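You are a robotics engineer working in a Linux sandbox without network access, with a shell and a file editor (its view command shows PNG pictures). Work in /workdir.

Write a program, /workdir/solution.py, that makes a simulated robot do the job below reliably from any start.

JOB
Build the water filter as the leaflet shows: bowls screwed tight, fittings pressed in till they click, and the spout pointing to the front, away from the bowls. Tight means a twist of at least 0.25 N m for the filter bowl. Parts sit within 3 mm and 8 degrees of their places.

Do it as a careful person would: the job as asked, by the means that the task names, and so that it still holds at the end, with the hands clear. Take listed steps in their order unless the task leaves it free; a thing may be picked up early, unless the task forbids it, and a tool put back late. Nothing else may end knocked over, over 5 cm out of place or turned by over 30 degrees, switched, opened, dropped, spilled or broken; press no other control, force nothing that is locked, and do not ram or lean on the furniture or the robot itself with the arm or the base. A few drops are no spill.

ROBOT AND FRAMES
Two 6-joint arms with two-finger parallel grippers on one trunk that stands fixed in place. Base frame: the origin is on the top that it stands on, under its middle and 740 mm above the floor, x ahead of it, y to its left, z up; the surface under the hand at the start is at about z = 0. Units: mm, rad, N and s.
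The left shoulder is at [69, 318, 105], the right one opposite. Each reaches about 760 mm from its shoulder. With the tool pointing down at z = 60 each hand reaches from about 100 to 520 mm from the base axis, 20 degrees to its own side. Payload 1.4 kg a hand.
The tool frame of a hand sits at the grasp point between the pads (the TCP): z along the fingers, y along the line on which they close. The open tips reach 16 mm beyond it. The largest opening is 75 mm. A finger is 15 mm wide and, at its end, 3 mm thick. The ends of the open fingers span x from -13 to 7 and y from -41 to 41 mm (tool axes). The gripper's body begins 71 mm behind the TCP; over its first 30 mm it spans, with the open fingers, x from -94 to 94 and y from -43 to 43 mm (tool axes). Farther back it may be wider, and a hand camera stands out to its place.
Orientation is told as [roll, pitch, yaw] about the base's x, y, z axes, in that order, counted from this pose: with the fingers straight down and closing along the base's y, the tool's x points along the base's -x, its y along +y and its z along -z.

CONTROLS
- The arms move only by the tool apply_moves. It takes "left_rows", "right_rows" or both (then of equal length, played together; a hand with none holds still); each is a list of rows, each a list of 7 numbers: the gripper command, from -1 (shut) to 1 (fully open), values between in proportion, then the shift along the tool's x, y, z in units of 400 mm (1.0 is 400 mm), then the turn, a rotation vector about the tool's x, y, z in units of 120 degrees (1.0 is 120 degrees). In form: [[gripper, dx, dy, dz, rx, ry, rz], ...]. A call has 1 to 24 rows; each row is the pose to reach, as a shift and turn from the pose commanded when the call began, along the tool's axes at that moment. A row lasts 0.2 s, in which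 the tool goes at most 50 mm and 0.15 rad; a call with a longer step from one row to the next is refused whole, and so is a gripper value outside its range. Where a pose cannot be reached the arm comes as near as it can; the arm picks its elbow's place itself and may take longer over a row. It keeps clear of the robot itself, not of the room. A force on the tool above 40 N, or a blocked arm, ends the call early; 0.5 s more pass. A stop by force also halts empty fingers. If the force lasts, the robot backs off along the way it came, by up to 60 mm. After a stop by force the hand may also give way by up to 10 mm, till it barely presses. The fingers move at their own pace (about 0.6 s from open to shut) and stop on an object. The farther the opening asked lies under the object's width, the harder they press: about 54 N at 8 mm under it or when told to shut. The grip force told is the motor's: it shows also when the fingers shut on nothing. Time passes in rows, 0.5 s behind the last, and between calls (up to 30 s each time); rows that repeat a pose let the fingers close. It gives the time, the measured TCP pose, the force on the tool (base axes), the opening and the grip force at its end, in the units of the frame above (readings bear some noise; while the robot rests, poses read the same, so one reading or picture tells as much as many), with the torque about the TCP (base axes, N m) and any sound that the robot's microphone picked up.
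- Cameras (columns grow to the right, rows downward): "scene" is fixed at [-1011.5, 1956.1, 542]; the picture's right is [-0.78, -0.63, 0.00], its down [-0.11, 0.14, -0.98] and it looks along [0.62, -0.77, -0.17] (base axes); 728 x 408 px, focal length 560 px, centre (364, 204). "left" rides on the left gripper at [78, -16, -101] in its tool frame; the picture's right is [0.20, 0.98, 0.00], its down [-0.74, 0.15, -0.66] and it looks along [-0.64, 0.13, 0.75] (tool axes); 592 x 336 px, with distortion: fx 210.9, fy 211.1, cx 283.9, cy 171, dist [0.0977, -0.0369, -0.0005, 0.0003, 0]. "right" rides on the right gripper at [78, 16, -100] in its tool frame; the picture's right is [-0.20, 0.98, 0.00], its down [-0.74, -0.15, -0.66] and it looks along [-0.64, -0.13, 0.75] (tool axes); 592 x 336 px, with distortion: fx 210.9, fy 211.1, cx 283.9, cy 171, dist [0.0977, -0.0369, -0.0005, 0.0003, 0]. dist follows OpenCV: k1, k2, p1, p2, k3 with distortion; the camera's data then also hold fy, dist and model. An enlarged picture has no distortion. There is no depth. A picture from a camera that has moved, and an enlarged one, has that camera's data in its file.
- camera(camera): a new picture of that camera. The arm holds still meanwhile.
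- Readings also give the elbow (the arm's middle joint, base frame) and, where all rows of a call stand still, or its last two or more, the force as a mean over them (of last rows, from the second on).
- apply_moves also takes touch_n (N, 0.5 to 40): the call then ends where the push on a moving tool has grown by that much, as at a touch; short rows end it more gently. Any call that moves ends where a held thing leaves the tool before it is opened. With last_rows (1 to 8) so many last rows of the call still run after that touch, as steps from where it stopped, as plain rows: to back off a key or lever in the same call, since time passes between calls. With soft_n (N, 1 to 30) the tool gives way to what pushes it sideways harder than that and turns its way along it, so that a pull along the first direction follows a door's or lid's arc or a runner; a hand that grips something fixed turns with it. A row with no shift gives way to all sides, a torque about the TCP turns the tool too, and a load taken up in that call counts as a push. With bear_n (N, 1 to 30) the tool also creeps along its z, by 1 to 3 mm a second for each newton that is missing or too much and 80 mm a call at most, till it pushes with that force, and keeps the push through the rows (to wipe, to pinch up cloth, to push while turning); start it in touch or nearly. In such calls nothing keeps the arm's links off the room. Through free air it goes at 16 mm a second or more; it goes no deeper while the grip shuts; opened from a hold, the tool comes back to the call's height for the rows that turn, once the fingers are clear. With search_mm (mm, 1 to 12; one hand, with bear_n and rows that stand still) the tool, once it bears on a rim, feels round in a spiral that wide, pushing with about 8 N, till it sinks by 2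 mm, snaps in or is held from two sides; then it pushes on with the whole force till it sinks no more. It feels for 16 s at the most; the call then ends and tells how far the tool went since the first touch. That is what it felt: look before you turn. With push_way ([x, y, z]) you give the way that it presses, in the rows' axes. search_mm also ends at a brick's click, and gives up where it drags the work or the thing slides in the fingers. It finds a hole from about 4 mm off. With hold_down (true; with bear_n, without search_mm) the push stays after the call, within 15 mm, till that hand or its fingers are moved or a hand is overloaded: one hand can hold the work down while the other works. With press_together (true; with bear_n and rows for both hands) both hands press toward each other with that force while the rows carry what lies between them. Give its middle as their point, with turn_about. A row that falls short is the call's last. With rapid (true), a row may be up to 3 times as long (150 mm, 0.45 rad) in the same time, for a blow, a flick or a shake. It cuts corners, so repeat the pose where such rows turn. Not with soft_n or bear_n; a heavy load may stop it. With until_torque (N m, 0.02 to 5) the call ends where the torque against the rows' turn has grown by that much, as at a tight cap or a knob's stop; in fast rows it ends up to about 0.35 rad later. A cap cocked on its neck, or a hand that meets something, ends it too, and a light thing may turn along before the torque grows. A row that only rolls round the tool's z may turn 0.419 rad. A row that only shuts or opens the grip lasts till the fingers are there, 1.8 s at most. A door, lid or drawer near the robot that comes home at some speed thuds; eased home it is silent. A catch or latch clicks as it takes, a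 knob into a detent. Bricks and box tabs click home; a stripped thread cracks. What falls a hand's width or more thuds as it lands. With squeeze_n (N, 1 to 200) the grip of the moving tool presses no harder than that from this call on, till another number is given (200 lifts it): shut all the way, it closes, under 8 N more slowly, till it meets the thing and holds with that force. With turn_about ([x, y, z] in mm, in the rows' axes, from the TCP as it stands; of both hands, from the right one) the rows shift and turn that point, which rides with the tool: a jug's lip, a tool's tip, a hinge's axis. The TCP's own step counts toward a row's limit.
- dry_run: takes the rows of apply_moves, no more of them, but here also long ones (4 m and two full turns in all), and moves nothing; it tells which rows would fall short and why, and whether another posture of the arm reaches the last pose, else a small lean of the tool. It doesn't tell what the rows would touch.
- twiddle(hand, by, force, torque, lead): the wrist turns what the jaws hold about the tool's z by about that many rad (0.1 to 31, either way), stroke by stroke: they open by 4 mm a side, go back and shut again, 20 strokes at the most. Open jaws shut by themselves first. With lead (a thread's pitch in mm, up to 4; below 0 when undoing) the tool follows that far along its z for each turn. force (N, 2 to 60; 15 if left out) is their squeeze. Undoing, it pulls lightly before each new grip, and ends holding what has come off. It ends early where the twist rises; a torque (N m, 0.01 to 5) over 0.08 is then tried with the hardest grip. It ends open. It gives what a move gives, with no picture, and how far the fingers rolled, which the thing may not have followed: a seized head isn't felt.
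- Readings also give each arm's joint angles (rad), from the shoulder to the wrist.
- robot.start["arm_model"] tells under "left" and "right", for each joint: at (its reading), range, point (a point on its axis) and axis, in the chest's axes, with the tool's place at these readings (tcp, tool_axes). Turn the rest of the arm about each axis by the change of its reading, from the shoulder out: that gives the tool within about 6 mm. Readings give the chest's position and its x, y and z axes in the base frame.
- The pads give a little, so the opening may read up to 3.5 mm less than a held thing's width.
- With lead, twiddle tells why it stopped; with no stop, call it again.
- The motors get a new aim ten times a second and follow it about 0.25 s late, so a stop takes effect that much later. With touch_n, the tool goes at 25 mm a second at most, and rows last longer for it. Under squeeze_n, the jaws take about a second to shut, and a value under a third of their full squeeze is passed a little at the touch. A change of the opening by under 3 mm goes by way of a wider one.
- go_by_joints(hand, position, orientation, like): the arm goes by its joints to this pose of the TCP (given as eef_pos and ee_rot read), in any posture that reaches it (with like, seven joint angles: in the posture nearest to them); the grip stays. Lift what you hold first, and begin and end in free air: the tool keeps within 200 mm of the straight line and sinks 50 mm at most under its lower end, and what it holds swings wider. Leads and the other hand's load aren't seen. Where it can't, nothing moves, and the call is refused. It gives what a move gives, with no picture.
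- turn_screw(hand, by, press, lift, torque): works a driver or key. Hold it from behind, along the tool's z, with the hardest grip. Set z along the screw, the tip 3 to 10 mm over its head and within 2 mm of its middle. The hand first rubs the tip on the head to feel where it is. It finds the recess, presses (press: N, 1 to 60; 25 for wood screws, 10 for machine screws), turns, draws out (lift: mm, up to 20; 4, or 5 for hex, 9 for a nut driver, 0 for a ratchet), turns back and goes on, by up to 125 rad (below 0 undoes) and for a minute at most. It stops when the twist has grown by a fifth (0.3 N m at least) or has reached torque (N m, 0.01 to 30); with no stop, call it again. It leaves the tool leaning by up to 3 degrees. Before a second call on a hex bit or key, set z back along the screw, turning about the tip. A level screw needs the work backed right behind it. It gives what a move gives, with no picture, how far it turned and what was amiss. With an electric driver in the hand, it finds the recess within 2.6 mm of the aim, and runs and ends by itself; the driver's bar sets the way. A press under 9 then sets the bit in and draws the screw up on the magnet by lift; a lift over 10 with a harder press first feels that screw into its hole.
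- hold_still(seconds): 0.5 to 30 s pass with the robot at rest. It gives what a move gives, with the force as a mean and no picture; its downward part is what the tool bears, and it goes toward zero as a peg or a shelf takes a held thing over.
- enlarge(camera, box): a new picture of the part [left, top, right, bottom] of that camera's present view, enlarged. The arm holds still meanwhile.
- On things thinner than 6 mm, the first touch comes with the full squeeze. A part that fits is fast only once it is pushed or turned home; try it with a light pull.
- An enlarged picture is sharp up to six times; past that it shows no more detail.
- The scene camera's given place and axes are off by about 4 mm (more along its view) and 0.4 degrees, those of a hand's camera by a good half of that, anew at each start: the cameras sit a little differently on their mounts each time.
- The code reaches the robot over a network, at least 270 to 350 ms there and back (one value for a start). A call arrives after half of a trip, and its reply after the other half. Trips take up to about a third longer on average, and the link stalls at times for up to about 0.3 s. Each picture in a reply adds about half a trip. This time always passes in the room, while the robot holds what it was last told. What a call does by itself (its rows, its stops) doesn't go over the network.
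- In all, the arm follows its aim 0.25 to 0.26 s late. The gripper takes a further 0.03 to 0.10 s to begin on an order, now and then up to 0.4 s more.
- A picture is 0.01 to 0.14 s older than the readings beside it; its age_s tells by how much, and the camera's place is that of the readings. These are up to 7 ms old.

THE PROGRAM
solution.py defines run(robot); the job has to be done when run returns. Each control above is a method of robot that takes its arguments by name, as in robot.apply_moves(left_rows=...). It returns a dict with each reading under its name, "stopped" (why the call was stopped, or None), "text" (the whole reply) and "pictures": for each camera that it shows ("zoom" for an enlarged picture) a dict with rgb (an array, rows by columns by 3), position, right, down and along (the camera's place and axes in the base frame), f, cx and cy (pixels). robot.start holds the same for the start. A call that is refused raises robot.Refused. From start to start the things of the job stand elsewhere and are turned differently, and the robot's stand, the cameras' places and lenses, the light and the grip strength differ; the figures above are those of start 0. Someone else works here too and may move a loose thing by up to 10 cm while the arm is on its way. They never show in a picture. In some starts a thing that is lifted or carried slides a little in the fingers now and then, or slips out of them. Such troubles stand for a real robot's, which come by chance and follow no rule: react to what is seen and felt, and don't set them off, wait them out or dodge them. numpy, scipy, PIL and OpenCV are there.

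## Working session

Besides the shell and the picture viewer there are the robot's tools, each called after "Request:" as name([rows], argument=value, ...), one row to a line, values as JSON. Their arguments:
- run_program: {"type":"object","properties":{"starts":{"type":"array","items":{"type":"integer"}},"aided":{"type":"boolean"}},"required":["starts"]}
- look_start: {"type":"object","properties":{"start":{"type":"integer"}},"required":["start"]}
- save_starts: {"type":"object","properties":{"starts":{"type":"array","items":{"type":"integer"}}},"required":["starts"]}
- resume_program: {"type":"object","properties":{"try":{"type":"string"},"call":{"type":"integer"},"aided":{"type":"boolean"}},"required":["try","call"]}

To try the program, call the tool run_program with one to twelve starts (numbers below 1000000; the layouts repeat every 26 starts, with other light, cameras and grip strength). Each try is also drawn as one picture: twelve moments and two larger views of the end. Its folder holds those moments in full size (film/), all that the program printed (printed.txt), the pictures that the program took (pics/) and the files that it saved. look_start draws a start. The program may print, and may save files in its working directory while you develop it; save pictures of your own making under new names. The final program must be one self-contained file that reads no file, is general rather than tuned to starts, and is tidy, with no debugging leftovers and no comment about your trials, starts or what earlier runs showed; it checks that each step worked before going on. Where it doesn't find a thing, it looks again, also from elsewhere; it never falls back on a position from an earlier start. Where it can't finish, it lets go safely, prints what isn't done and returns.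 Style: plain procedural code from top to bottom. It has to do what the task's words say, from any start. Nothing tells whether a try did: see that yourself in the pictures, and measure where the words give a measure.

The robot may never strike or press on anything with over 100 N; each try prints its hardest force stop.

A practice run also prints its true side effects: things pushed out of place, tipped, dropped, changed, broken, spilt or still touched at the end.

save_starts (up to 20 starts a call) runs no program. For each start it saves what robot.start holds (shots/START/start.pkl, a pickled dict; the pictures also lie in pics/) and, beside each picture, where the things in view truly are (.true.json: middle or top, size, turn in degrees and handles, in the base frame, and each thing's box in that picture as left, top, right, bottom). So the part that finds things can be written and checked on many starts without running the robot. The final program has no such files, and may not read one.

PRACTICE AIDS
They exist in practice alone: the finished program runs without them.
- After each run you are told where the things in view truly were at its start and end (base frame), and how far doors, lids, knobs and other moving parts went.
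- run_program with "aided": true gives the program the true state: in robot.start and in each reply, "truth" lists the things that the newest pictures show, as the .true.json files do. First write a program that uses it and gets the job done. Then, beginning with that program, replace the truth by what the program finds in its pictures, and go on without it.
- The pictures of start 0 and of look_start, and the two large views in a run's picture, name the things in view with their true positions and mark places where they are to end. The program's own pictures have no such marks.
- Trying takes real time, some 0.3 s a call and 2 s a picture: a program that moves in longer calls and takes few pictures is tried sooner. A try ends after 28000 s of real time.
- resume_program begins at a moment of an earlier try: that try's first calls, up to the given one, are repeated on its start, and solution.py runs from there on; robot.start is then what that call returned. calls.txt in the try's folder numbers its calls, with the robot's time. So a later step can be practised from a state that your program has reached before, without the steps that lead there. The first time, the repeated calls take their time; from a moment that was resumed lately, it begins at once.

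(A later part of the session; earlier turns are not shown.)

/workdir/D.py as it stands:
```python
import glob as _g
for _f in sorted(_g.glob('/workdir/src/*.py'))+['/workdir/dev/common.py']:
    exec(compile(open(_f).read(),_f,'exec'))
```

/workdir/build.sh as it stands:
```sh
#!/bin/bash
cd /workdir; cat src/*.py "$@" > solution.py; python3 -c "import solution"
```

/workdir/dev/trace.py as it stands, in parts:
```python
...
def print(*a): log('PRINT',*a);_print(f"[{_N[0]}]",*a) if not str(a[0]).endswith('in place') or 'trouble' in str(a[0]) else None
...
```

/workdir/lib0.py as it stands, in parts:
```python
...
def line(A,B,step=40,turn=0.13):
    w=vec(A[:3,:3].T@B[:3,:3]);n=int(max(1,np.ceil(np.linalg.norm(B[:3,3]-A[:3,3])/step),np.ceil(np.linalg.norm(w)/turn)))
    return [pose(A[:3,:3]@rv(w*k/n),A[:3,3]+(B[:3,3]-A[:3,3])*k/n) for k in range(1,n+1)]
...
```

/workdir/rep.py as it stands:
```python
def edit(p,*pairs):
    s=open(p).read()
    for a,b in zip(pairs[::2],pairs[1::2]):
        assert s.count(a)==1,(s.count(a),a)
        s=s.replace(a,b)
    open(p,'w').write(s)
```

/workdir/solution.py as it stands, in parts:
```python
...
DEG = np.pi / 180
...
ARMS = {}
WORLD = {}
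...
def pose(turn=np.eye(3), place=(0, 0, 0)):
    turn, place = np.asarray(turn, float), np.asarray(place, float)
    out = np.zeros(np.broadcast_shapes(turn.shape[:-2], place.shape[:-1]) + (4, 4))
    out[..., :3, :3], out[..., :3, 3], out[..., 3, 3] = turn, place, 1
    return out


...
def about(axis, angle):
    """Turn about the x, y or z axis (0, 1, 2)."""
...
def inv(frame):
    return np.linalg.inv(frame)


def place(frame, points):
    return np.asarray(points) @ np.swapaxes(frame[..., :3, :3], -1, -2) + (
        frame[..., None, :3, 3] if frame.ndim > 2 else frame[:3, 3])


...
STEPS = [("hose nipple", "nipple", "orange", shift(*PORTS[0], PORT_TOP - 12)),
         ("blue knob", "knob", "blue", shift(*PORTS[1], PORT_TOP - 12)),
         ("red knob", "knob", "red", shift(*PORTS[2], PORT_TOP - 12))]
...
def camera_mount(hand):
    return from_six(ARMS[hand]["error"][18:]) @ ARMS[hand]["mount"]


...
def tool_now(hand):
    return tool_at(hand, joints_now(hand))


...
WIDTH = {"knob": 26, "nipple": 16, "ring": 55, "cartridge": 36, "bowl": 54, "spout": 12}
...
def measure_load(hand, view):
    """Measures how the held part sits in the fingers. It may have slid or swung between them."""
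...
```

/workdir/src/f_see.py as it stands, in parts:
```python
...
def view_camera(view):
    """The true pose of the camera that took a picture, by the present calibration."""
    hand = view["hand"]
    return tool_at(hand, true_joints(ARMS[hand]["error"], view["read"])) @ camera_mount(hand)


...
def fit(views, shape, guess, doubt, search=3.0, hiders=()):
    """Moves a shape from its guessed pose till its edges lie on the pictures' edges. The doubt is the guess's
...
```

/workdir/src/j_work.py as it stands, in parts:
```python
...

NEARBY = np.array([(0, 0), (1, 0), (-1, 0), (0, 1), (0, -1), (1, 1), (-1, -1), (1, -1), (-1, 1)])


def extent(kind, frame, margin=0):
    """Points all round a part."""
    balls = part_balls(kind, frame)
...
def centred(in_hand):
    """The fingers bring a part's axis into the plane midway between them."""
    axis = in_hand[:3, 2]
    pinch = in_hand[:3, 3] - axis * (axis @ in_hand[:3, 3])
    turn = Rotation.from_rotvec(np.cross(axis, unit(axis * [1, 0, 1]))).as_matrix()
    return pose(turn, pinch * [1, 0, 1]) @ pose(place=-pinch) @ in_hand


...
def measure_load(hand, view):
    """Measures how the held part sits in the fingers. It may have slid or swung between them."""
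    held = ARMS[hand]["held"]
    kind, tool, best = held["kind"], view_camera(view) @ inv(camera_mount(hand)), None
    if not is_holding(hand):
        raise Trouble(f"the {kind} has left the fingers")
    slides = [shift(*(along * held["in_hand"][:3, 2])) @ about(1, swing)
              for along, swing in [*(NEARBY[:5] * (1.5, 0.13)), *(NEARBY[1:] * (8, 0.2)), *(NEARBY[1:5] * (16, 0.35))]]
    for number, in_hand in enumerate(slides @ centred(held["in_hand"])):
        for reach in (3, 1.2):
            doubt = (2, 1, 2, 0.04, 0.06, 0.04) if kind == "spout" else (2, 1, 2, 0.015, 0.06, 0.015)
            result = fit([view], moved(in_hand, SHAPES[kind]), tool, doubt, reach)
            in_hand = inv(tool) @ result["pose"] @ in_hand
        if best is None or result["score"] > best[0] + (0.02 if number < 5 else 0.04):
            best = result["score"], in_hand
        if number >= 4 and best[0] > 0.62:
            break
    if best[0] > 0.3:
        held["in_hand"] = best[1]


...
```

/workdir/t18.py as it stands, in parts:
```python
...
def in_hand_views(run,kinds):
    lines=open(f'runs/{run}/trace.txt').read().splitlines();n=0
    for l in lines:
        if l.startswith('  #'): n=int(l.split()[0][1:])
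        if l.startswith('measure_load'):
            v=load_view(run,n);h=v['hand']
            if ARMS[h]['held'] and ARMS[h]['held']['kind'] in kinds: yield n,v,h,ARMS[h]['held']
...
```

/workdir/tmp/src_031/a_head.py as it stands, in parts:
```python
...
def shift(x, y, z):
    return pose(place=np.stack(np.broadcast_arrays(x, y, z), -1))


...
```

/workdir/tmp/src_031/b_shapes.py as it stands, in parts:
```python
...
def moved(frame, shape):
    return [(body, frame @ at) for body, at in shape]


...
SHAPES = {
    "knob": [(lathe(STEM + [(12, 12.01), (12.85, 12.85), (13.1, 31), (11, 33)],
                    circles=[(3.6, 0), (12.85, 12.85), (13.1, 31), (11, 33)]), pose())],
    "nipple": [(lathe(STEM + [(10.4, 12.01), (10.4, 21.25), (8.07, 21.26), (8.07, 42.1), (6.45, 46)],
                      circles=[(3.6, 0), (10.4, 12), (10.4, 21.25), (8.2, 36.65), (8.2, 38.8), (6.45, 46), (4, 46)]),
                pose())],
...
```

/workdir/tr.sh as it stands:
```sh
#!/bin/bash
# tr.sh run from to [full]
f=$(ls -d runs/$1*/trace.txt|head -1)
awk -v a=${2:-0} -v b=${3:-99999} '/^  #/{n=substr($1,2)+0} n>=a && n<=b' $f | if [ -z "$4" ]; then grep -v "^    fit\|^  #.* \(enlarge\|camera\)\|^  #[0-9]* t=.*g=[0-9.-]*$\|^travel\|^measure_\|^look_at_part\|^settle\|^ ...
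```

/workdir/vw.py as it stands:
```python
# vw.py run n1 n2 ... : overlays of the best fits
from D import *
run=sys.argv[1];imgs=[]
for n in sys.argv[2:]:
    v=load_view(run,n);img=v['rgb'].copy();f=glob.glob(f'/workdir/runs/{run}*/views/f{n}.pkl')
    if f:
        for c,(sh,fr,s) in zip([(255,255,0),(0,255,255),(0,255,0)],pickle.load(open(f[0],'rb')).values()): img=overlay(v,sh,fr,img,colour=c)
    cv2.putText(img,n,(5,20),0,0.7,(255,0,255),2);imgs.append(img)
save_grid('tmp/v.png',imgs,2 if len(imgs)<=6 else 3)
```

```bash
cd /workdir && cat > t22.py <<'E'
from D import *
from t18 import in_hand_views
for n,v,h,held in in_hand_views('031_start51',['knob','spout']):
    t=time.time();ARMS[h]['width']=WIDTH[held['kind']];b=held['in_hand'].copy();measure_load(h,v);ih=held['in_hand']
    print(n,held['kind'],'%.1fs'%(time.time()-t),'lean %.1f -> %.1f'%(np.arctan2(b[0,2],-b[2,2])/DEG,np.arctan2(ih[0,2],-ih[2,2])/DEG),ih[:3,3].round(1))
frame=WORLD['base']@STEPS[2][3];hand='left'
x, y, _ = (inv(frame) @ tool_now(hand) @ camera_mount(hand))[:3, 3]
print(x,y,pose(place=place(about(2, np.arctan2(y, x)), (2.2, 0, 12))))
E
python3 t22.py; python3 -m pyflakes solution.py 2>&1 | head; ./build.sh dev/trace.py; rm -rf tmp/src_032; cp -r src tmp/src_032
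```

```text
126 knob 0.2s lean 25.5 -> 23.1 [-10.   -0.2  24.3]
131 knob 0.2s lean 23.2 -> 23.2 [-10.   -0.3  24.3]
170 knob 0.2s lean -42.3 -> -42.3 [16.6 -0.7 19.7]
175 knob 0.2s lean -48.4 -> -48.3 [18.1 -0.5 20.2]
183 knob 0.2s lean -48.3 -> -48.6 [18.5 -0.7 19.6]
191 knob 0.2s lean -48.6 -> -48.7 [19.5 -0.9 18.5]
199 knob 0.2s lean -48.7 -> -48.5 [18.8 -0.7 19.3]
206 knob 0.2s lean -48.5 -> -48.6 [18.8 -0.8 19.2]
214 knob 0.2s lean -48.6 -> -48.4 [18.2 -0.5 20. ]
226 knob 0.2s lean -48.4 -> -48.5 [19.4 -0.1 18.6]
682 spout 0.2s lean -42.7 -> -42.4 [64.   0.5 71. ]
687 spout 0.8s lean -42.5 -> -42.6 [63.8  1.1 71.8]
707 spout 0.2s lean -42.7 -> -42.4 [62.6 -0.3 70.8]
159.50726989846424 -109.60151631948474 [[ 1.   0.   0.   1.8]
 [ 0.   1.   0.  -1.2]
 [ 0.   0.   1.  12. ]
 [ 0.   0.   0.   1. ]]
python3.13: No module named pyflakes
```

```bash
cd /workdir && cat > t22.py <<'E'
from D import *
from t18 import in_hand_views
for n,v,h,held in in_hand_views('031_start51',['knob']):
    if n<160: continue
    kind='knob';tool=view_camera(v)@inv(camera_mount(h));o=[]
    for along,swing in [(0,0),(1.5,0),(-1.5,0),(0,.07),(0,.13),(0,.15),(0,.2),(0,.3),(0,-.13),(0,-.2)]:
        ih=shift(*(along*held['in_hand'][:3,2]))@about(1,swing)@centred(held['in_hand'])
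        for reach in (3,1.2):
            r=fit([v],moved(ih,SHAPES[kind]),tool,(2,1,2,.015,.06,.015),reach);ih=inv(tool)@r['pose']@ih
        o.append('%.2f/%.0f/%.0f'%(r['score'],np.arctan2(ih[0,2],-ih[2,2])/DEG,ih[0,3]))
    print(n,*o)
E
python3 t22.py; python3 vw.py 031_start51 170 175 191 226
```

```text
170 0.73/-48/18 0.84/-42/17 0.72/-48/18 0.72/-48/18 0.73/-48/18 0.73/-48/18 0.73/-48/18 0.73/-48/18 0.84/-42/17 0.76/-37/17
175 0.67/-48/18 0.67/-48/18 0.66/-48/18 0.67/-48/18 0.65/-48/18 0.47/-55/22 0.46/-55/22 0.47/-65/25 0.67/-48/18 0.76/-42/16
183 0.64/-49/19 0.65/-49/19 0.64/-49/19 0.64/-49/19 0.52/-53/21 0.51/-53/21 0.51/-53/21 0.41/-60/23 0.64/-49/19 0.77/-42/16
191 0.66/-49/19 0.66/-49/20 0.65/-49/19 0.67/-49/20 0.66/-48/19 0.63/-50/20 0.60/-51/20 0.47/-64/24 0.66/-49/19 0.79/-42/17
199 0.64/-49/19 0.64/-49/19 0.64/-49/19 0.66/-49/19 0.50/-53/21 0.50/-53/21 0.52/-53/21 0.47/-64/26 0.65/-49/19 0.77/-43/17
206 0.67/-49/19 0.69/-49/19 0.67/-49/19 0.66/-49/19 0.61/-48/19 0.59/-49/19 0.60/-49/19 0.40/-64/26 0.68/-49/19 0.77/-43/17
214 0.71/-48/18 0.70/-48/18 0.70/-48/18 0.70/-48/18 0.70/-48/18 0.69/-48/18 0.50/-55/22 0.43/-61/24 0.71/-48/18 0.75/-43/17
226 0.63/-48/19 0.62/-48/19 0.63/-48/19 0.65/-48/19 0.42/-61/25 0.42/-61/25 0.41/-61/25 0.44/-62/25 0.64/-48/19 0.62/-48/19
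```

View /workdir/tmp/v.png

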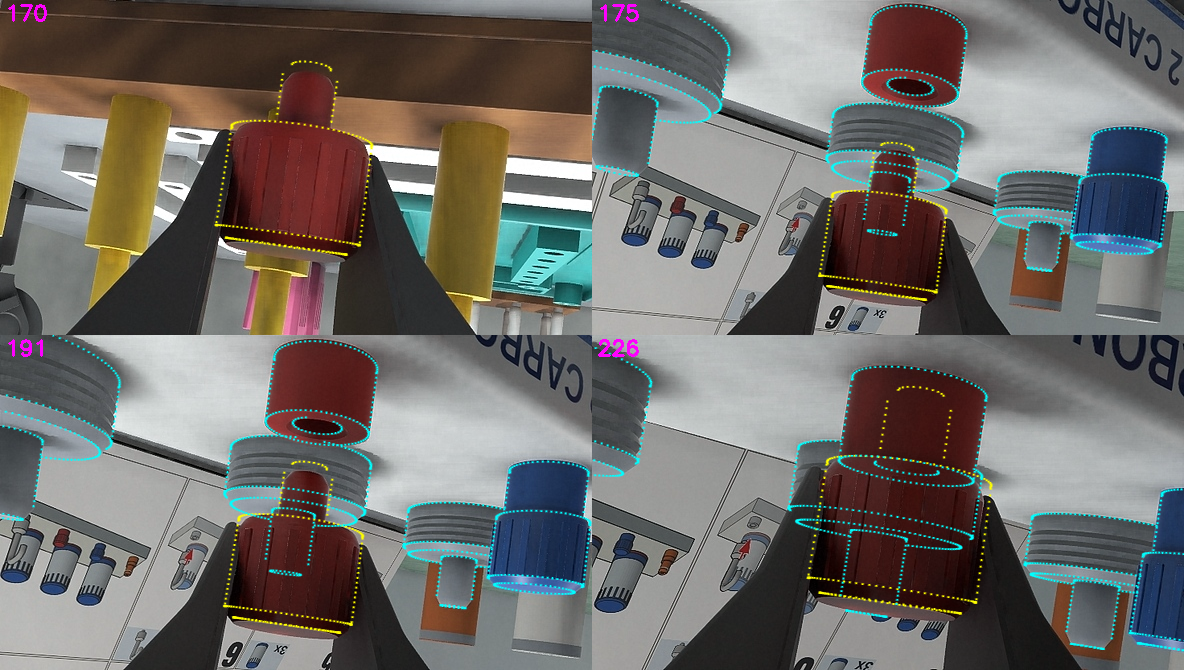

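```bash
cd /workdir && python3 - <<'E'
from rep import edit
edit('src/j_work.py',
'''    slides = [shift(*(along * held["in_hand"][:3, 2])) @ about(1, swing)
              for along, swing in [*(NEARBY[:5] * (1.5, 0.13)), *(NEARBY[1:] * (8, 0.2)), *(NEARBY[1:5] * (16, 0.35))]]
    for number, in_hand in enumerate(slides @ centred(held["in_hand"])):
        for reach in (3, 1.2):
            doubt = (2, 1, 2, 0.04, 0.06, 0.04) if kind == "spout" else (2, 1, 2, 0.015, 0.06, 0.015)
            result''','''    doubt = (2, 1, 2, 0.04, 0.06, 0.04) if kind == "spout" else (2, 1, 2, 0.015, 0.06, 0.015)
    for number, (along, swing) in enumerate(SMALL_SLIDES + LARGE_SLIDES):
        in_hand = shift(*(along * held["in_hand"][:3, 2])) @ about(1, swing) @ centred(held["in_hand"])
        for reach in (3, 1.2):
            result''',
'''        if best is None or result["score"] > best[0] + (0.02 if number < 5 else 0.04):
            best = result["score"], in_hand
        if number >= 4 and best[0] > 0.62:
''','''        if best is None or result["score"] > best[0] + 0.03:
            best = result["score"], in_hand
        if number >= len(SMALL_SLIDES) - 1 and best[0] > 0.62:
''',
'''(1, -1), (-1, 1)])
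''','''(1, -1), (-1, 1)])
# How a held part may have moved in the fingers: along its axis, and about the closing line.
SMALL_SLIDES = [(0, 0), (1.5, 0), (-1.5, 0), (0, 0.11), (0, -0.11), (0, 0.22), (0, -0.22)]
LARGE_SLIDES = [(along, swing) for along in (8, -8) for swing in (0, 0.17, -0.17)] + [(16, 0), (-16, 0), (0, 0.36), (0, -0.36)]
''')
E
cat > t22.py <<'E'
from D import *
from t18 import in_hand_views
for run in ('031_start51','031_start30'):
  o=[]
  for n,v,h,held in in_hand_views(run,['knob','nipple','spout','ring']):
    t=time.time();ARMS[h]['width']=WIDTH[held['kind']];b=held['in_hand'].copy();measure_load(h,v);ih=held['in_hand']
    o.append('%d%s %.0f>%.0f d%.1f'%(n,held['kind'][:2],np.arctan2(b[0,2],-b[2,2])/DEG,np.arctan2(ih[0,2],-ih[2,2])/DEG,np.linalg.norm((ih-b)[:3,3])))
  print(*o,sep=' | ')
E
python3 t22.py;./build.sh dev/trace.py; rm -rf tmp/src_032; cp -r src tmp/src_032
```

```text
104ni -12>-12 d1.7 | 107ni -12>-12 d0.3 | 126kn 26>23 d1.6 | 131kn 23>23 d0.1 | 170kn -42>-42 d2.8 | 175kn -48>-42 d2.3 | 183kn -48>-42 d1.7 | 191kn -49>-42 d2.2 | 199kn -49>-43 d3.1 | 206kn -49>-43 d2.3 | 214kn -49>-48 d1.0 | 226kn -48>-43 d1.5 | 248ri -12>-13 d1.5 | 253ri -13>-13 d0.2 | 271ri -12>-12 d1.3 | 277ri -12>-12 d0.4 | 295ri -12>-12 d1.8 | 300ri -12>-12 d0.2 | 682sp -43>-42 d1.3 | 687sp -43>-43 d1.0 | 707sp -43>-42 d0.7
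84ni 33>33 d0.3 | 89ni 33>33 d1.3 | 120kn -20>-20 d0.5 | 123kn -20>-20 d0.7 | 141kn -20>-21 d1.6 | 146kn -21>-21 d0.2 | 165ri -12>-12 d1.0 | 170ri -12>-12 d0.7 | 173ri -12>-12 d0.1 | 191ri -13>-12 d0.8 | 196ri -12>-12 d0.4 | 215ri -13>-14 d1.3 | 220ri -14>-13 d0.8 | 676sp -28>-29 d1.0 | 681sp -29>-29 d0.4
```

Request:
run_program(starts=[45,57,58,59,63,65,68,69,72,75,66,61], aided=false)

```text
start 45: the simulator could not run this start; take another

start 57: the program ran to its end; ended at 1664 s after 716 calls; force stops 0; side effects: none; picture: runs/033_start57/film.png
truly, at the start (base frame, mm): filter base middle [392.0, 90.0, 36.0], turned -92.0 degrees; seal ring middle [185.0, 254.0, 23.0], turned 89.0 degrees; sediment cartridge middle [423.0, 290.0, 43.0], turned -43.0 degrees; seal ring middle [183.0, 168.0, 23.0], turned 89.0 degrees; carbon cartridge middle [517.0, 326.0, 43.0], turned -72.0 degrees; seal ring middle [181.0, 82.0, 23.0], turned 89.0 degrees; ceramic cartridge middle [274.0, 324.0, 43.0], turned 93.0 degrees; filter bowl middle [243.0, -181.0, 54.0], turned 90.0 degrees; filter bowl middle [352.0, -159.0, 54.0], turned -109.0 degrees; filter bowl middle [443.0, -180.0, 54.0], turned 94.0 degrees; hose nipple middle [286.0, 210.0, 23.0], turned 69.0 degrees; blue knob middle [272.0, 62.0, 17.0], turned 71.0 degrees; red knob middle [78.0, 74.0, 17.0], turned -26.0 degrees; spout middle [169.0, -184.0, 73.0], turned -1.0 degrees; glass peg middle [404.0, -260.0, 60.0], turned 92.0 degrees; corner post middle [360.0, -260.0, 50.0], turned 90.0 degrees
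truly, at the end (base frame, mm): filter base middle [392.0, 90.0, 36.0], turned -92.0 degrees; seal ring middle [411.0, 1.0, 37.0], turned -33.0 degrees; sediment cartridge middle [416.0, 177.0, 95.0], turned -25.0 degrees; seal ring middle [413.0, 89.0, 36.0], turned 56.0 degrees; carbon cartridge middle [414.0, 90.0, 95.0], turned -36.0 degrees; seal ring middle [417.0, 177.0, 37.0], turned -164.0 degrees; ceramic cartridge middle [411.0, 2.0, 95.0], turned 68.0 degrees; filter bowl middle [417.0, 177.0, 92.0], turned -170.0 degrees; filter bowl middle [414.0, 89.0, 92.0], turned -10.0 degrees; filter bowl middle [411.0, 1.0, 92.0], turned -173.0 degrees; hose nipple middle [356.0, 223.0, 59.0], turned 56.0 degrees; blue knob middle [353.0, 135.0, 53.0], turned 89.0 degrees; red knob middle [350.0, 47.0, 53.0], turned 81.0 degrees; spout middle [325.0, -40.0, 102.0], turned -92.0 degrees; drip tray middle [361.0, -560.0, 11.0], turned -90.0 degrees; orange t-shirt middle [255.0, 695.0, 22.0], its own corners (two of the hem, then the upper outer ends) [[288.0, 715.0, 6.0], [307.0, 704.0, 2.0], [235.0, 748.0, 3.0], [326.0, 647.0, 1.0]], the middle of its top edge [212.0, 678.0, 5.0], 25% lying open
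[475] trouble: the bowl isn't where it was seen
[716] the water filter is built

start 58: the program ran to its end; ended at 1489 s after 626 calls; force stops 0; side effects: none; picture: runs/033_start58/film.png
truly, at the start (base frame, mm): filter base middle [406.0, 220.0, 36.0], turned -90.0 degrees; seal ring middle [246.0, 441.0, 23.0], turned 90.0 degrees; sediment cartridge middle [168.0, 425.0, 43.0], turned 171.0 degrees; seal ring middle [246.0, 355.0, 23.0], turned 90.0 degrees; carbon cartridge middle [484.0, 474.0, 43.0], turned -83.0 degrees; seal ring middle [246.0, 269.0, 23.0], turned 90.0 degrees; ceramic cartridge middle [374.0, 450.0, 43.0], turned -112.0 degrees; filter bowl middle [321.0, -35.0, 54.0], turned 95.0 degrees; filter bowl middle [402.0, -14.0, 54.0], turned 162.0 degrees; filter bowl middle [493.0, -2.0, 54.0], turned 111.0 degrees; hose nipple middle [505.0, 312.0, 23.0], turned 152.0 degrees; blue knob middle [313.0, 203.0, 17.0], turned -104.0 degrees; red knob middle [506.0, 207.0, 17.0], turned -141.0 degrees; spout middle [232.0, 28.0, 73.0], turned 0.0 degrees; short rail middle [396.0, -213.0, 7.0], turned 0.0 degrees; drip tray middle [411.0, -410.0, 11.0], turned -90.0 degrees
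truly, at the end (base frame, mm): filter base middle [407.0, 220.0, 36.0], turned -90.0 degrees; seal ring middle [428.0, 133.0, 37.0], turned 109.0 degrees; sediment cartridge middle [429.0, 308.0, 95.0], turned 110.0 degrees; seal ring middle [429.0, 308.0, 36.0], turned 99.0 degrees; carbon cartridge middle [428.0, 220.0, 95.0], turned -145.0 degrees; seal ring middle [428.0, 221.0, 37.0], turned 60.0 degrees; ceramic cartridge middle [428.0, 132.0, 95.0], turned -121.0 degrees; filter bowl middle [429.0, 308.0, 92.0], turned 76.0 degrees; filter bowl middle [429.0, 220.0, 92.0], turned 154.0 degrees; filter bowl middle [428.0, 132.0, 92.0], turned 103.0 degrees; hose nipple middle [367.0, 353.0, 59.0], turned 150.0 degrees; blue knob middle [367.0, 265.0, 53.0], turned -165.0 degrees; red knob middle [366.0, 177.0, 53.0], turned -159.0 degrees; spout middle [343.0, 89.0, 102.0], turned -90.0 degrees; long rail middle [267.0, -410.0, 7.0], turned -90.0 degrees; ring board middle [246.0, 355.0, 12.0], turned -90.0 degrees
[626] the water filter is built

start 59: the program ran to its end; ended at 1532 s after 659 calls; force stops 0; side effects: none; picture: runs/033_start59/film.png
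truly, at the start (base frame, mm): filter base middle [397.0, 110.0, 36.0], turned -91.0 degrees; seal ring middle [189.0, 319.0, 23.0], turned 112.0 degrees; sediment cartridge middle [505.0, 220.0, 43.0], turned 80.0 degrees; seal ring middle [222.0, 239.0, 23.0], turned 112.0 degrees; carbon cartridge middle [362.0, 319.0, 43.0], turned -14.0 degrees; seal ring middle [254.0, 160.0, 23.0], turned 112.0 degrees; ceramic cartridge middle [480.0, 341.0, 43.0], turned 108.0 degrees; filter bowl middle [326.0, -117.0, 54.0], turned 67.0 degrees; filter bowl middle [414.0, -100.0, 54.0], turned 91.0 degrees; filter bowl middle [505.0, -137.0, 54.0], turned 97.0 degrees; hose nipple middle [498.0, -59.0, 23.0], turned -16.0 degrees; blue knob middle [301.0, 10.0, 17.0], turned 149.0 degrees; red knob middle [164.0, -51.0, 17.0], turned 124.0 degrees; spout middle [237.0, -84.0, 73.0], turned -3.0 degrees; corner post middle [410.0, -210.0, 50.0], turned 90.0 degrees; short rail middle [396.0, -313.0, 7.0], turned 0.0 degrees
truly, at the end (base frame, mm): filter base middle [398.0, 110.0, 36.0], turned -92.0 degrees; seal ring middle [418.0, 22.0, 36.0], turned 10.0 degrees; sediment cartridge middle [422.0, 197.0, 95.0], turned 38.0 degrees; seal ring middle [420.0, 110.0, 37.0], turned 89.0 degrees; carbon cartridge middle [420.0, 110.0, 95.0], turned -78.0 degrees; seal ring middle [422.0, 197.0, 37.0], turned 51.0 degrees; ceramic cartridge middle [417.0, 22.0, 95.0], turned 143.0 degrees; filter bowl middle [423.0, 198.0, 92.0], turned 137.0 degrees; filter bowl middle [420.0, 110.0, 92.0], turned 40.0 degrees; filter bowl middle [418.0, 22.0, 92.0], turned 177.0 degrees; hose nipple middle [362.0, 243.0, 59.0], turned 52.0 degrees; blue knob middle [359.0, 155.0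, 53.0], turned 136.0 degrees; red knob middle [357.0, 67.0, 53.0], turned 112.0 degrees; spout middle [332.0, -20.0, 102.0], turned -91.0 degrees; plate hoop middle [316.0, -758.0, 47.0], turned 0.0 degrees; long rail middle [267.0, -510.0, 7.0], turned -90.0 degrees
[659] the water filter is built

start 63: the program ran to its end; ended at 1937 s after 784 calls; force stops 0; side effects: none; picture: runs/033_start63/film.png
truly, at the start (base frame, mm): filter base middle [358.0, 68.0, 36.0], turned -90.0 degrees; seal ring middle [152.0, 300.0, 23.0], turned 90.0 degrees; sediment cartridge middle [400.0, 288.0, 43.0], turned 68.0 degrees; seal ring middle [153.0, 214.0, 23.0], turned 90.0 degrees; carbon cartridge middle [486.0, 330.0, 43.0], turned -121.0 degrees; seal ring middle [153.0, 128.0, 23.0], turned 90.0 degrees; ceramic cartridge middle [320.0, 284.0, 43.0], turned 166.0 degrees; filter bowl middle [247.0, -181.0, 54.0], turned 88.0 degrees; filter bowl middle [324.0, -192.0, 54.0], turned 102.0 degrees; filter bowl middle [424.0, -172.0, 54.0], turned -161.0 degrees; hose nipple middle [259.0, -2.0, 23.0], turned 138.0 degrees; blue knob middle [182.0, 53.0, 17.0], turned 110.0 degrees; red knob middle [87.0, -6.0, 17.0], turned -97.0 degrees; spout middle [168.0, -165.0, 73.0], turned 3.0 degrees; glass peg middle [404.0, -260.0, 60.0], turned 91.0 degrees; corner post middle [360.0, -260.0, 50.0], turned 90.0 degrees
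truly, at the end (base frame, mm): filter base middle [359.0, 67.0, 36.0], turned -90.0 degrees; seal ring middle [381.0, -20.0, 36.0], turned -120.0 degrees; sediment cartridge middle [381.0, 155.0, 95.0], turned 79.0 degrees; seal ring middle [381.0, 68.0, 36.0], turned 31.0 degrees; carbon cartridge middle [381.0, 68.0, 95.0], turned -167.0 degrees; seal ring middle [381.0, 155.0, 37.0], turned 90.0 degrees; ceramic cartridge middle [382.0, -21.0, 95.0], turned 55.0 degrees; filter bowl middle [381.0, -21.0, 92.0], turned -133.0 degrees; filter bowl middle [381.0, 67.0, 92.0], turned 143.0 degrees; filter bowl middle [381.0, 155.0, 92.0], turned -158.0 degrees; hose nipple middle [318.0, 199.0, 59.0], turned 128.0 degrees; blue knob middle [319.0, 111.0, 53.0], turned 171.0 degrees; red knob middle [319.0, 23.0, 53.0], turned 1.0 degrees; spout middle [297.0, -65.0, 102.0], turned -90.0 degrees; long rail middle [217.0, -560.0, 7.0], turned -90.0 degrees; drip tray middle [361.0, -560.0, 11.0], turned -90.0 degrees
[215] trouble: the right arm ended short of its goal: right hand out of reach, approached as far as the arm can: row 4 (row 4: the arm would meet the other arm; short by 7.0 mm and 0.0 rad)
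[216] trouble: the right arm ended short of its goal: right hand out of reach, approached as far as the arm can: row 1 (row 1: the arm would meet the other arm; short by 28.0 mm and 0.035 rad)
[609] trouble: the bowl isn't where it was seen
[784] the water filter is built

start 65: the program ran to its end; ended at 1567 s after 671 calls; force stops 0; side effects: none; picture: runs/033_start65/film.png
truly, at the start (base frame, mm): filter base middle [414.0, 105.0, 36.0], turned -91.0 degrees; seal ring middle [236.0, 345.0, 23.0], turned 96.0 degrees; sediment cartridge middle [505.0, 299.0, 43.0], turned -69.0 degrees; carbon cartridge middle [436.0, 356.0, 43.0], turned -107.0 degrees; ceramic cartridge middle [106.0, 147.0, 43.0], turned 56.0 degrees; filter bowl middle [326.0, -131.0, 54.0], turned 81.0 degrees; filter bowl middle [408.0, -105.0, 54.0], turned 90.0 degrees; filter bowl middle [493.0, -105.0, 54.0], turned -13.0 degrees; hose nipple middle [120.0, 52.0, 23.0], turned -174.0 degrees; red knob middle [510.0, 127.0, 17.0], turned -88.0 degrees; spout middle [229.0, -84.0, 73.0], turned 0.0 degrees; corner post middle [410.0, -210.0, 50.0], turned 90.0 degrees; short rail middle [396.0, -313.0, 7.0], turned 0.0 degrees; glass peg middle [454.0, -210.0, 60.0], turned 90.0 degrees; short rail middle [396.0, -266.0, 7.0], turned 0.0 degrees; corner post middle [366.0, -210.0, 50.0], turned 90.0 degrees
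truly, at the end (base frame, mm): filter base middle [414.0, 105.0, 36.0], turned -91.0 degrees; seal ring middle [436.0, 104.0, 37.0], turned 93.0 degrees; sediment cartridge middle [438.0, 193.0, 95.0], turned -68.0 degrees; seal ring middle [433.0, 17.0, 37.0], turned 44.0 degrees; carbon cartridge middle [435.0, 105.0, 95.0], turned -148.0 degrees; seal ring middle [437.0, 192.0, 36.0], turned 124.0 degrees; ceramic cartridge middle [433.0, 16.0, 95.0], turned -39.0 degrees; filter bowl middle [438.0, 192.0, 92.0], turned 128.0 degrees; filter bowl middle [433.0, 16.0, 92.0], turned 90.0 degrees; filter bowl middle [435.0, 104.0, 92.0], turned -10.0 degrees; hose nipple middle [377.0, 238.0, 59.0], turned -46.0 degrees; blue knob middle [375.0, 150.0, 53.0], turned 68.0 degrees; red knob middle [372.0, 62.0, 53.0], turned -109.0 degrees; spout middle [348.0, -26.0, 102.0], turned -91.0 degrees; long rail middle [267.0, -510.0, 7.0], turned -90.0 degrees; plate hoop middle [316.0, -758.0, 47.0], turned 0.0 degrees
[650] trouble: the spout doesn't sit right
[671] the water filter is built

start 68: the program ran to its end; ended at 2049 s after 832 calls; force stops 0; side effects: none; picture: runs/033_start68/film.png
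truly, at the start (base frame, mm): filter base middle [430.0, 102.0, 36.0], turned -98.0 degrees; seal ring middle [188.0, 315.0, 23.0], turned 97.0 degrees; sediment cartridge middle [317.0, 385.0, 43.0], turned -148.0 degrees; seal ring middle [199.0, 230.0, 23.0], turned 97.0 degrees; carbon cartridge middle [516.0, 372.0, 43.0], turned 97.0 degrees; seal ring middle [210.0, 145.0, 23.0], turned 97.0 degrees; ceramic cartridge middle [309.0, 284.0, 43.0], turned 42.0 degrees; filter bowl middle [328.0, -125.0, 54.0], turned 87.0 degrees; filter bowl middle [408.0, -105.0, 54.0], turned 90.0 degrees; filter bowl middle [495.0, -105.0, 54.0], turned 90.0 degrees; hose nipple middle [448.0, -159.0, 23.0], turned -98.0 degrees; blue knob middle [160.0, 68.0, 17.0], turned 34.0 degrees; red knob middle [307.0, 110.0, 17.0], turned 14.0 degrees; spout middle [208.0, -136.0, 73.0], turned -13.0 degrees; corner post middle [410.0, -210.0, 50.0], turned 90.0 degrees; short rail middle [396.0, -313.0, 7.0], turned 0.0 degrees
truly, at the end (base frame, mm): filter base middle [430.0, 102.0, 36.0], turned -98.0 degrees; seal ring middle [440.0, 12.0, 36.0], turned 7.0 degrees; sediment cartridge middle [463.0, 185.0, 95.0], turned -166.0 degrees; seal ring middle [451.0, 99.0, 37.0], turned 59.0 degrees; carbon cartridge middle [451.0, 99.0, 95.0], turned 20.0 degrees; seal ring middle [464.0, 186.0, 36.0], turned 57.0 degrees; ceramic cartridge middle [440.0, 12.0, 95.0], turned 48.0 degrees; filter bowl middle [452.0, 99.0, 92.0], turned 176.0 degrees; filter bowl middle [464.0, 186.0, 92.0], turned 44.0 degrees; filter bowl middle [440.0, 11.0, 92.0], turned 153.0 degrees; hose nipple middle [409.0, 238.0, 59.0], turned -36.0 degrees; blue knob middle [397.0, 151.0, 53.0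], turned 75.0 degrees; red knob middle [384.0, 64.0, 53.0], turned -4.0 degrees; spout middle [350.0, -20.0, 102.0], turned -98.0 degrees; plate hoop middle [316.0, -758.0, 47.0], turned 0.0 degrees; plate hoop middle [352.0, -758.0, 47.0], turned 0.0 degrees
[133] trouble: no orange nipple was found
[182] trouble: no orange nipple was found
[805] trouble: the spout doesn't sit right
[832] the water filter is built

start 69: the program ran to its end; ended at 1708 s after 758 calls; force stops 0; side effects: none; picture: runs/033_start69/film.png
truly, at the start (base frame, mm): filter base middle [423.0, 68.0, 36.0], turned -76.0 degrees; seal ring middle [202.0, 296.0, 23.0], turned 109.0 degrees; sediment cartridge middle [497.0, 285.0, 43.0], turned 87.0 degrees; carbon cartridge middle [402.0, 270.0, 43.0], turned -97.0 degrees; ceramic cartridge middle [440.0, 369.0, 43.0], turned -58.0 degrees; filter bowl middle [326.0, -172.0, 54.0], turned -137.0 degrees; filter bowl middle [413.0, -183.0, 54.0], turned 7.0 degrees; filter bowl middle [493.0, -171.0, 54.0], turned 90.0 degrees; hose nipple middle [140.0, -94.0, 23.0], turned -170.0 degrees; spout middle [232.0, -152.0, 73.0], turned -1.0 degrees; corner post middle [410.0, -260.0, 50.0], turned 90.0 degrees; glass peg middle [454.0, -260.0, 60.0], turned 90.0 degrees; corner post middle [366.0, -260.0, 50.0], turned 90.0 degrees; corner post middle [322.0, -260.0, 50.0], turned 90.0 degrees; short rail middle [396.0, -316.0, 7.0], turned 0.0 degrees; glass peg middle [498.0, -260.0, 60.0], turned 90.0 degrees
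truly, at the end (base frame, mm): filter base middle [423.0, 68.0, 36.0], turned -76.0 degrees; seal ring middle [466.0, -12.0, 36.0], turned 36.0 degrees; sediment cartridge middle [423.0, 158.0, 95.0], turned 22.0 degrees; seal ring middle [423.0, 160.0, 37.0], turned 95.0 degrees; carbon cartridge middle [444.0, 74.0, 95.0], turned -57.0 degrees; seal ring middle [445.0, 74.0, 37.0], turned 83.0 degrees; ceramic cartridge middle [465.0, -12.0, 95.0], turned -134.0 degrees; filter bowl middle [466.0, -12.0, 92.0], turned 12.0 degrees; filter bowl middle [423.0, 159.0, 92.0], turned 52.0 degrees; filter bowl middle [445.0, 74.0, 92.0], turned -164.0 degrees; hose nipple middle [353.0, 187.0, 59.0], turned -96.0 degrees; blue knob middle [374.0, 102.0, 53.0], turned -67.0 degrees; red knob middle [395.0, 16.0, 53.0], turned 44.0 degrees; spout middle [394.0, -75.0, 102.0], turned -76.0 degrees; long rail middle [267.0, -560.0, 7.0], turned -90.0 degrees; long rail middle [219.0, -560.0, 7.0], turned -90.0 degrees
[213] trouble: the right arm ended short of its goal: right hand out of reach, approached as far as the arm can: row 3 (row 3: the arm would meet the other arm; short by 14.0 mm and 0.017 rad)
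[220] trouble: the right arm ended short of its goal: right hand out of reach, approached as far as the arm can: row 5 (row 5: the arm would meet the other arm; short by 8.0 mm and 0.0 rad)
[221] trouble: the right arm ended short of its goal: right hand out of reach, approached as far as the arm can: row 1 (row 1: the arm would meet the other arm; short by 24.0 mm and 0.035 rad)
[326] trouble: the bowl isn't where it was seen
[757] the water filter is built

start 72: the program ran to its end; ended at 1592 s after 690 calls; force stops 0; side effects: none; picture: runs/033_start72/film.png
truly, at the start (base frame, mm): filter base middle [361.0, 50.0, 36.0], turned -98.0 degrees; seal ring middle [204.0, 295.0, 23.0], turned 87.0 degrees; sediment cartridge middle [397.0, 289.0, 43.0], turned -80.0 degrees; seal ring middle [199.0, 209.0, 23.0], turned 87.0 degrees; carbon cartridge middle [303.0, 336.0, 43.0], turned 141.0 degrees; seal ring middle [195.0, 124.0, 23.0], turned 87.0 degrees; ceramic cartridge middle [120.0, 34.0, 43.0], turned -176.0 degrees; filter bowl middle [264.0, -195.0, 54.0], turned 86.0 degrees; filter bowl middle [363.0, -187.0, 54.0], turned 96.0 degrees; filter bowl middle [436.0, -158.0, 54.0], turned 89.0 degrees; hose nipple middle [129.0, -104.0, 23.0], turned -132.0 degrees; blue knob middle [246.0, 33.0, 17.0], turned 134.0 degrees; red knob middle [83.0, -65.0, 17.0], turned -170.0 degrees; spout middle [188.0, -130.0, 73.0], turned 0.0 degrees; glass peg middle [404.0, -260.0, 60.0], turned 93.0 degrees; corner post middle [360.0, -260.0, 50.0], turned 90.0 degrees
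truly, at the end (base frame, mm): filter base middle [361.0, 50.0, 36.0], turned -98.0 degrees; seal ring middle [371.0, -40.0, 36.0], turned -2.0 degrees; sediment cartridge middle [394.0, 133.0, 95.0], turned -177.0 degrees; seal ring middle [383.0, 47.0, 36.0], turned 49.0 degrees; carbon cartridge middle [382.0, 47.0, 95.0], turned 79.0 degrees; seal ring middle [395.0, 134.0, 36.0], turned 48.0 degrees; ceramic cartridge middle [372.0, -40.0, 95.0], turned 123.0 degrees; filter bowl middle [395.0, 134.0, 92.0], turned 130.0 degrees; filter bowl middle [383.0, 47.0, 92.0], turned -174.0 degrees; filter bowl middle [371.0, -40.0, 92.0], turned -178.0 degrees; hose nipple middle [339.0, 186.0, 59.0], turned -60.0 degrees; blue knob middle [328.0, 99.0, 53.0], turned 77.0 degrees; red knob middle [316.0, 11.0, 53.0], turned -109.0 degrees; spout middle [282.0, -73.0, 102.0], turned -98.0 degrees; long rail middle [217.0, -560.0, 7.0], turned -90.0 degrees; drip tray middle [361.0, -560.0, 11.0], turned -90.0 degrees
[690] the water filter is built

start 75: the program ran to its end; ended at 1565 s after 650 calls; force stops 0; side effects: none; picture: runs/033_start75/film.png
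truly, at the start (base frame, mm): filter base middle [386.0, 139.0, 36.0], turned -85.0 degrees; seal ring middle [228.0, 350.0, 23.0], turned 99.0 degrees; sediment cartridge middle [479.0, 360.0, 43.0], turned -165.0 degrees; seal ring middle [241.0, 265.0, 23.0], turned 99.0 degrees; carbon cartridge middle [501.0, 223.0, 43.0], turned -21.0 degrees; seal ring middle [254.0, 180.0, 23.0], turned 99.0 degrees; ceramic cartridge middle [338.0, 360.0, 43.0], turned -75.0 degrees; filter bowl middle [331.0, -118.0, 54.0], turned 107.0 degrees; filter bowl middle [415.0, -80.0, 54.0], turned 80.0 degrees; filter bowl middle [525.0, -144.0, 54.0], turned 98.0 degrees; blue knob middle [122.0, 55.0, 17.0], turned 7.0 degrees; red knob middle [205.0, -124.0, 17.0], turned -100.0 degrees; spout middle [257.0, -66.0, 73.0], turned 10.0 degrees; corner post middle [410.0, -210.0, 50.0], turned 90.0 degrees; short rail middle [396.0, -313.0, 7.0], turned 0.0 degrees; short rail middle [396.0, -266.0, 7.0], turned 0.0 degrees
truly, at the end (base frame, mm): filter base middle [385.0, 139.0, 36.0], turned -85.0 degrees; seal ring middle [407.0, 141.0, 37.0], turned 44.0 degrees; sediment cartridge middle [399.0, 229.0, 95.0], turned -140.0 degrees; seal ring middle [416.0, 54.0, 37.0], turned 63.0 degrees; carbon cartridge middle [407.0, 141.0, 95.0], turned -75.0 degrees; seal ring middle [400.0, 229.0, 37.0], turned 44.0 degrees; ceramic cartridge middle [415.0, 53.0, 95.0], turned -98.0 degrees; filter bowl middle [407.0, 141.0, 92.0], turned 85.0 degrees; filter bowl middle [399.0, 229.0, 92.0], turned 109.0 degrees; filter bowl middle [415.0, 53.0, 92.0], turned -154.0 degrees; hose nipple middle [334.0, 267.0, 59.0], turned -161.0 degrees; blue knob middle [342.0, 179.0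, 53.0], turned 112.0 degrees; red knob middle [350.0, 92.0, 53.0], turned -21.0 degrees; spout middle [335.0, 2.0, 102.0], turned -84.0 degrees; plate hoop middle [316.0, -758.0, 47.0], turned 0.0 degrees; long rail middle [267.0, -510.0, 7.0], turned -90.0 degrees
[650] the water filter is built

start 66: the program ran to its end; ended at 1616 s after 674 calls; force stops 0; side effects: none; picture: runs/033_start66/film.png
truly, at the start (base frame, mm): filter base middle [452.0, 207.0, 36.0], turned -94.0 degrees; seal ring middle [240.0, 448.0, 23.0], turned 92.0 degrees; sediment cartridge middle [349.0, 489.0, 43.0], turned -133.0 degrees; seal ring middle [243.0, 362.0, 23.0], turned 92.0 degrees; carbon cartridge middle [423.0, 408.0, 43.0], turned -132.0 degrees; seal ring middle [245.0, 276.0, 23.0], turned 92.0 degrees; ceramic cartridge middle [552.0, 486.0, 43.0], turned 56.0 degrees; filter bowl middle [334.0, -36.0, 54.0], turned 91.0 degrees; filter bowl middle [408.0, -28.0, 54.0], turned 97.0 degrees; filter bowl middle [490.0, -22.0, 54.0], turned 79.0 degrees; hose nipple middle [302.0, 110.0, 23.0], turned 123.0 degrees; blue knob middle [159.0, 96.0, 17.0], turned 40.0 degrees; red knob middle [158.0, 433.0, 17.0], turned 118.0 degrees; spout middle [240.0, 33.0, 73.0], turned -3.0 degrees; short rail middle [396.0, -213.0, 7.0], turned 0.0 degrees; drip tray middle [411.0, -410.0, 11.0], turned -90.0 degrees
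truly, at the end (base frame, mm): filter base middle [452.0, 207.0, 36.0], turned -95.0 degrees; seal ring middle [481.0, 294.0, 37.0], turned 47.0 degrees; sediment cartridge middle [481.0, 293.0, 95.0], turned 151.0 degrees; seal ring middle [473.0, 206.0, 37.0], turned 137.0 degrees; carbon cartridge middle [473.0, 206.0, 95.0], turned 146.0 degrees; seal ring middle [466.0, 118.0, 37.0], turned 37.0 degrees; ceramic cartridge middle [467.0, 118.0, 95.0], turned 47.0 degrees; filter bowl middle [481.0, 293.0, 92.0], turned 89.0 degrees; filter bowl middle [467.0, 118.0, 92.0], turned 174.0 degrees; filter bowl middle [474.0, 206.0, 92.0], turned 103.0 degrees; hose nipple middle [423.0, 342.0, 59.0], turned 118.0 degrees; blue knob middle [416.0, 255.0, 53.0], turned -19.0 degrees; red knob middle [409.0, 167.0, 53.0], turned 145.0 degrees; spout middle [380.0, 81.0, 102.0], turned -95.0 degrees; plate hoop middle [316.0, -658.0, 47.0], turned 0.0 degrees; plate hoop middle [352.0, -658.0, 47.0], turned 0.0 degrees
[674] the water filter is built

start 61: the program ran to its end; ended at 2672 s after 998 calls; force stops 0; side effects: none; picture: runs/033_start61/film.png
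truly, at the start (base frame, mm): filter base middle [369.0, 101.0, 36.0], turned -93.0 degrees; seal ring middle [225.0, 278.0, 23.0], turned 88.0 degrees; sediment cartridge middle [554.0, 342.0, 43.0], turned 90.0 degrees; seal ring middle [222.0, 192.0, 23.0], turned 88.0 degrees; carbon cartridge middle [426.0, 303.0, 43.0], turned 159.0 degrees; seal ring middle [219.0, 106.0, 23.0], turned 88.0 degrees; ceramic cartridge middle [324.0, 300.0, 43.0], turned 168.0 degrees; filter bowl middle [292.0, -193.0, 54.0], turned 91.0 degrees; filter bowl middle [370.0, -139.0, 54.0], turned -90.0 degrees; filter bowl middle [457.0, -172.0, 54.0], turned -22.0 degrees; hose nipple middle [150.0, 97.0, 23.0], turned -41.0 degrees; blue knob middle [170.0, -51.0, 17.0], turned 20.0 degrees; red knob middle [65.0, -112.0, 17.0], turned -92.0 degrees; spout middle [229.0, -178.0, 11.0], turned 69.0 degrees; corner post middle [410.0, -261.0, 50.0], turned 90.0 degrees; glass peg middle [454.0, -261.0, 60.0], turned 90.0 degrees
truly, at the end (base frame, mm): filter base middle [369.0, 101.0, 36.0], turned -93.0 degrees; seal ring middle [385.0, 13.0, 37.0], turned 24.0 degrees; sediment cartridge middle [396.0, 188.0, 95.0], turned 120.0 degrees; seal ring middle [390.0, 100.0, 37.0], turned 57.0 degrees; carbon cartridge middle [390.0, 100.0, 95.0], turned 93.0 degrees; seal ring middle [395.0, 188.0, 37.0], turned 75.0 degrees; ceramic cartridge middle [673.0, 994.0, 18.0], turned -111.0 degrees; filter bowl middle [292.0, -193.0, 54.0], turned 91.0 degrees; filter bowl middle [370.0, -139.0, 54.0], turned -90.0 degrees; filter bowl middle [457.0, -172.0, 54.0], turned -22.0 degrees; hose nipple middle [337.0, 235.0, 59.0], turned 35.0 degrees; blue knob middle [331.0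, 147.0, 53.0], turned 68.0 degrees; red knob middle [326.0, 60.0, 53.0], turned -17.0 degrees; spout middle [229.0, -178.0, 11.0], turned 69.0 degrees; long rail middle [267.0, -560.0, 7.0], turned -90.0 degrees; long rail middle [219.0, -560.0, 7.0], turned -90.0 degrees
[293] trouble: the left arm ended short of its goal: stopped in row 4 (left hand): the held thing left the tool; the commanded pose is now the measured one
[350] trouble: no orange cartridge was found
[399] trouble: no orange cartridge was found
[444] trouble: no orange cartridge was found
[487] trouble: no orange cartridge was found
[532] trouble: no orange cartridge was found
[578] trouble: no orange cartridge was found
[627] trouble: no orange cartridge was found
[673] trouble: no orange cartridge was found
[719] trouble: no orange cartridge was found
[765] trouble: no orange cartridge was found
[811] trouble: no orange cartridge was found
[853] trouble: no orange cartridge was found
[900] trouble: no orange cartridge was found
[947] trouble: no orange cartridge was found
[997] trouble: the cartridge isn't where it was seen
[998] not done: ceramic cartridge, bowl 1, bowl 2, bowl 3, spout
```

```bash
cd /workdir
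for r in runs/033*; do [ -f $r/trace.txt ] && echo $r snaps $(grep -c "heard: snap" $r/trace.txt) pops $(grep -c "heard:.*pop" $r/trace.txt) $(grep END $r/trace.txt) $(grep -h "heard" $r/trace.txt | sed -e 's/.*heard/heard/' | grep -v "snap" | sort | uniq -c); done; ./tr.sh 033_start61 280 302 full | grep -v "^    fit" | cut -c1-330
```

```text
runs/033_start57 snaps 4 pops 0 END t= 1664.2 cpu 110 21:30:49
runs/033_start58 snaps 4 pops 0 END t= 1488.8 cpu 112 21:23:49
runs/033_start59 snaps 4 pops 0 END t= 1531.6 cpu 95 21:24:49
runs/033_start61 snaps 3 pops 0 END t= 2671.8 cpu 299 21:34:36
runs/033_start63 snaps 4 pops 0 END t= 1936.7 cpu 187 21:42:07
runs/033_start65 snaps 5 pops 1 END t= 1566.5 cpu 128 21:27:13 1 heard: pop
runs/033_start66 snaps 4 pops 0 END t= 1616.2 cpu 174 21:29:39
runs/033_start68 snaps 4 pops 0 END t= 2048.4 cpu 158 21:36:45
runs/033_start69 snaps 4 pops 0 END t= 1708.4 cpu 149 21:32:51
runs/033_start72 snaps 4 pops 0 END t= 1591.6 cpu 118 21:31:14
runs/033_start75 snaps 4 pops 0 END t= 1564.7 cpu 125 21:26:40
BEST cartridge 0.85 378 [-0.2,0.2,-1,0.3,0.2,-1.6]
PRINT carbon cartridge: in place
CHECKPOINT 280 cartridge orange
PLAN cartridge orange cartridge 0.81 left lean 28 z 66 from [323.7 300.7  -0.9] station None
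take left cartridge
travel left 53
  #281 go_by l n=0 p=[373.6,116.2,180.3] F=[-0.3,0.3,-1.4] w=52.7
  #282 l n=15 p=[303.8,274.9,168.3] F=[3.5,-3.1,3.4] w=52.7
  #283 l n=6 p=[303.9,274.5,122.5] F=[3.4,-0.4,2.5] w=52.7
look_at_part left cartridge 5
BEST cartridge 0.86 255 [0.3,-0.5,1.3,0,0.1,-1.7]
  #285 l n=5 p=[312.3,290.5,92.1] F=[1,-1.2,1.9] w=52.7
look_at_part left cartridge 2
BEST cartridge 0.82 294 [-0.3,-0.5,-0.3,-0,0.2,-5.7]
  #287 l n=6 p=[325.4,298.5,65.4] F=[0.4,-2.5,2.1] w=52.7
settle left 1.8
  #288 l n=7 p=[322.2,296.8,63.8] F=[0.1,-2.1,2.2] w=52.7
  #289 l n=7 p=[321.5,299.8,64.2] F=[0.8,-0.9,2.5] w=52.7
  #290 l n=4 p=[321.7,299.6,64] F=[0.2,-2.5,4.8] w=35.3
lift left
  #291 l n=6 p=[318.7,299.6,90] F=[-0.5,0.2,-3.2] w=35.2
bring_over left 28
travel left
  #293 l n=4 p=[321.4,298.9,172.2] F=[0.2,0.2,-0.3] w=0.0 stopped in row 4 (left hand): the held thing left the tool
PRINT trouble: the left arm ended short of its goal: stopped in row 4 (left hand): the held thing left the tool
recover
CHECKPOINT 293 cartridge orange
look_around 110 4
travel left
  #294 go_by l n=0 p=[321.4,298.9,172.2] F=[-0.5,0.2,0] w=0.0
  #295 l n=15 p=[331.5,288.7,282.1] F=[0.5,-0.7,-2.7] w=0.0
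travel left
  #297 l n=14 p=[411,457,215.3] F=[-3.3,-3.1,-3] w=0.0
travel left
  #299 l n=24 p=[281.3,340.3,186.3] F=[3,1,3.1] w=0.0
  #300 l n=13 p=[274.4,346.4,214.3] F=[2.4,0.2,2.1] w=0.0
travel left
  #302 l n=24 p=[410.3,295.3,217.1] F=[-3.2,-1.1,-3] w=0.0
```

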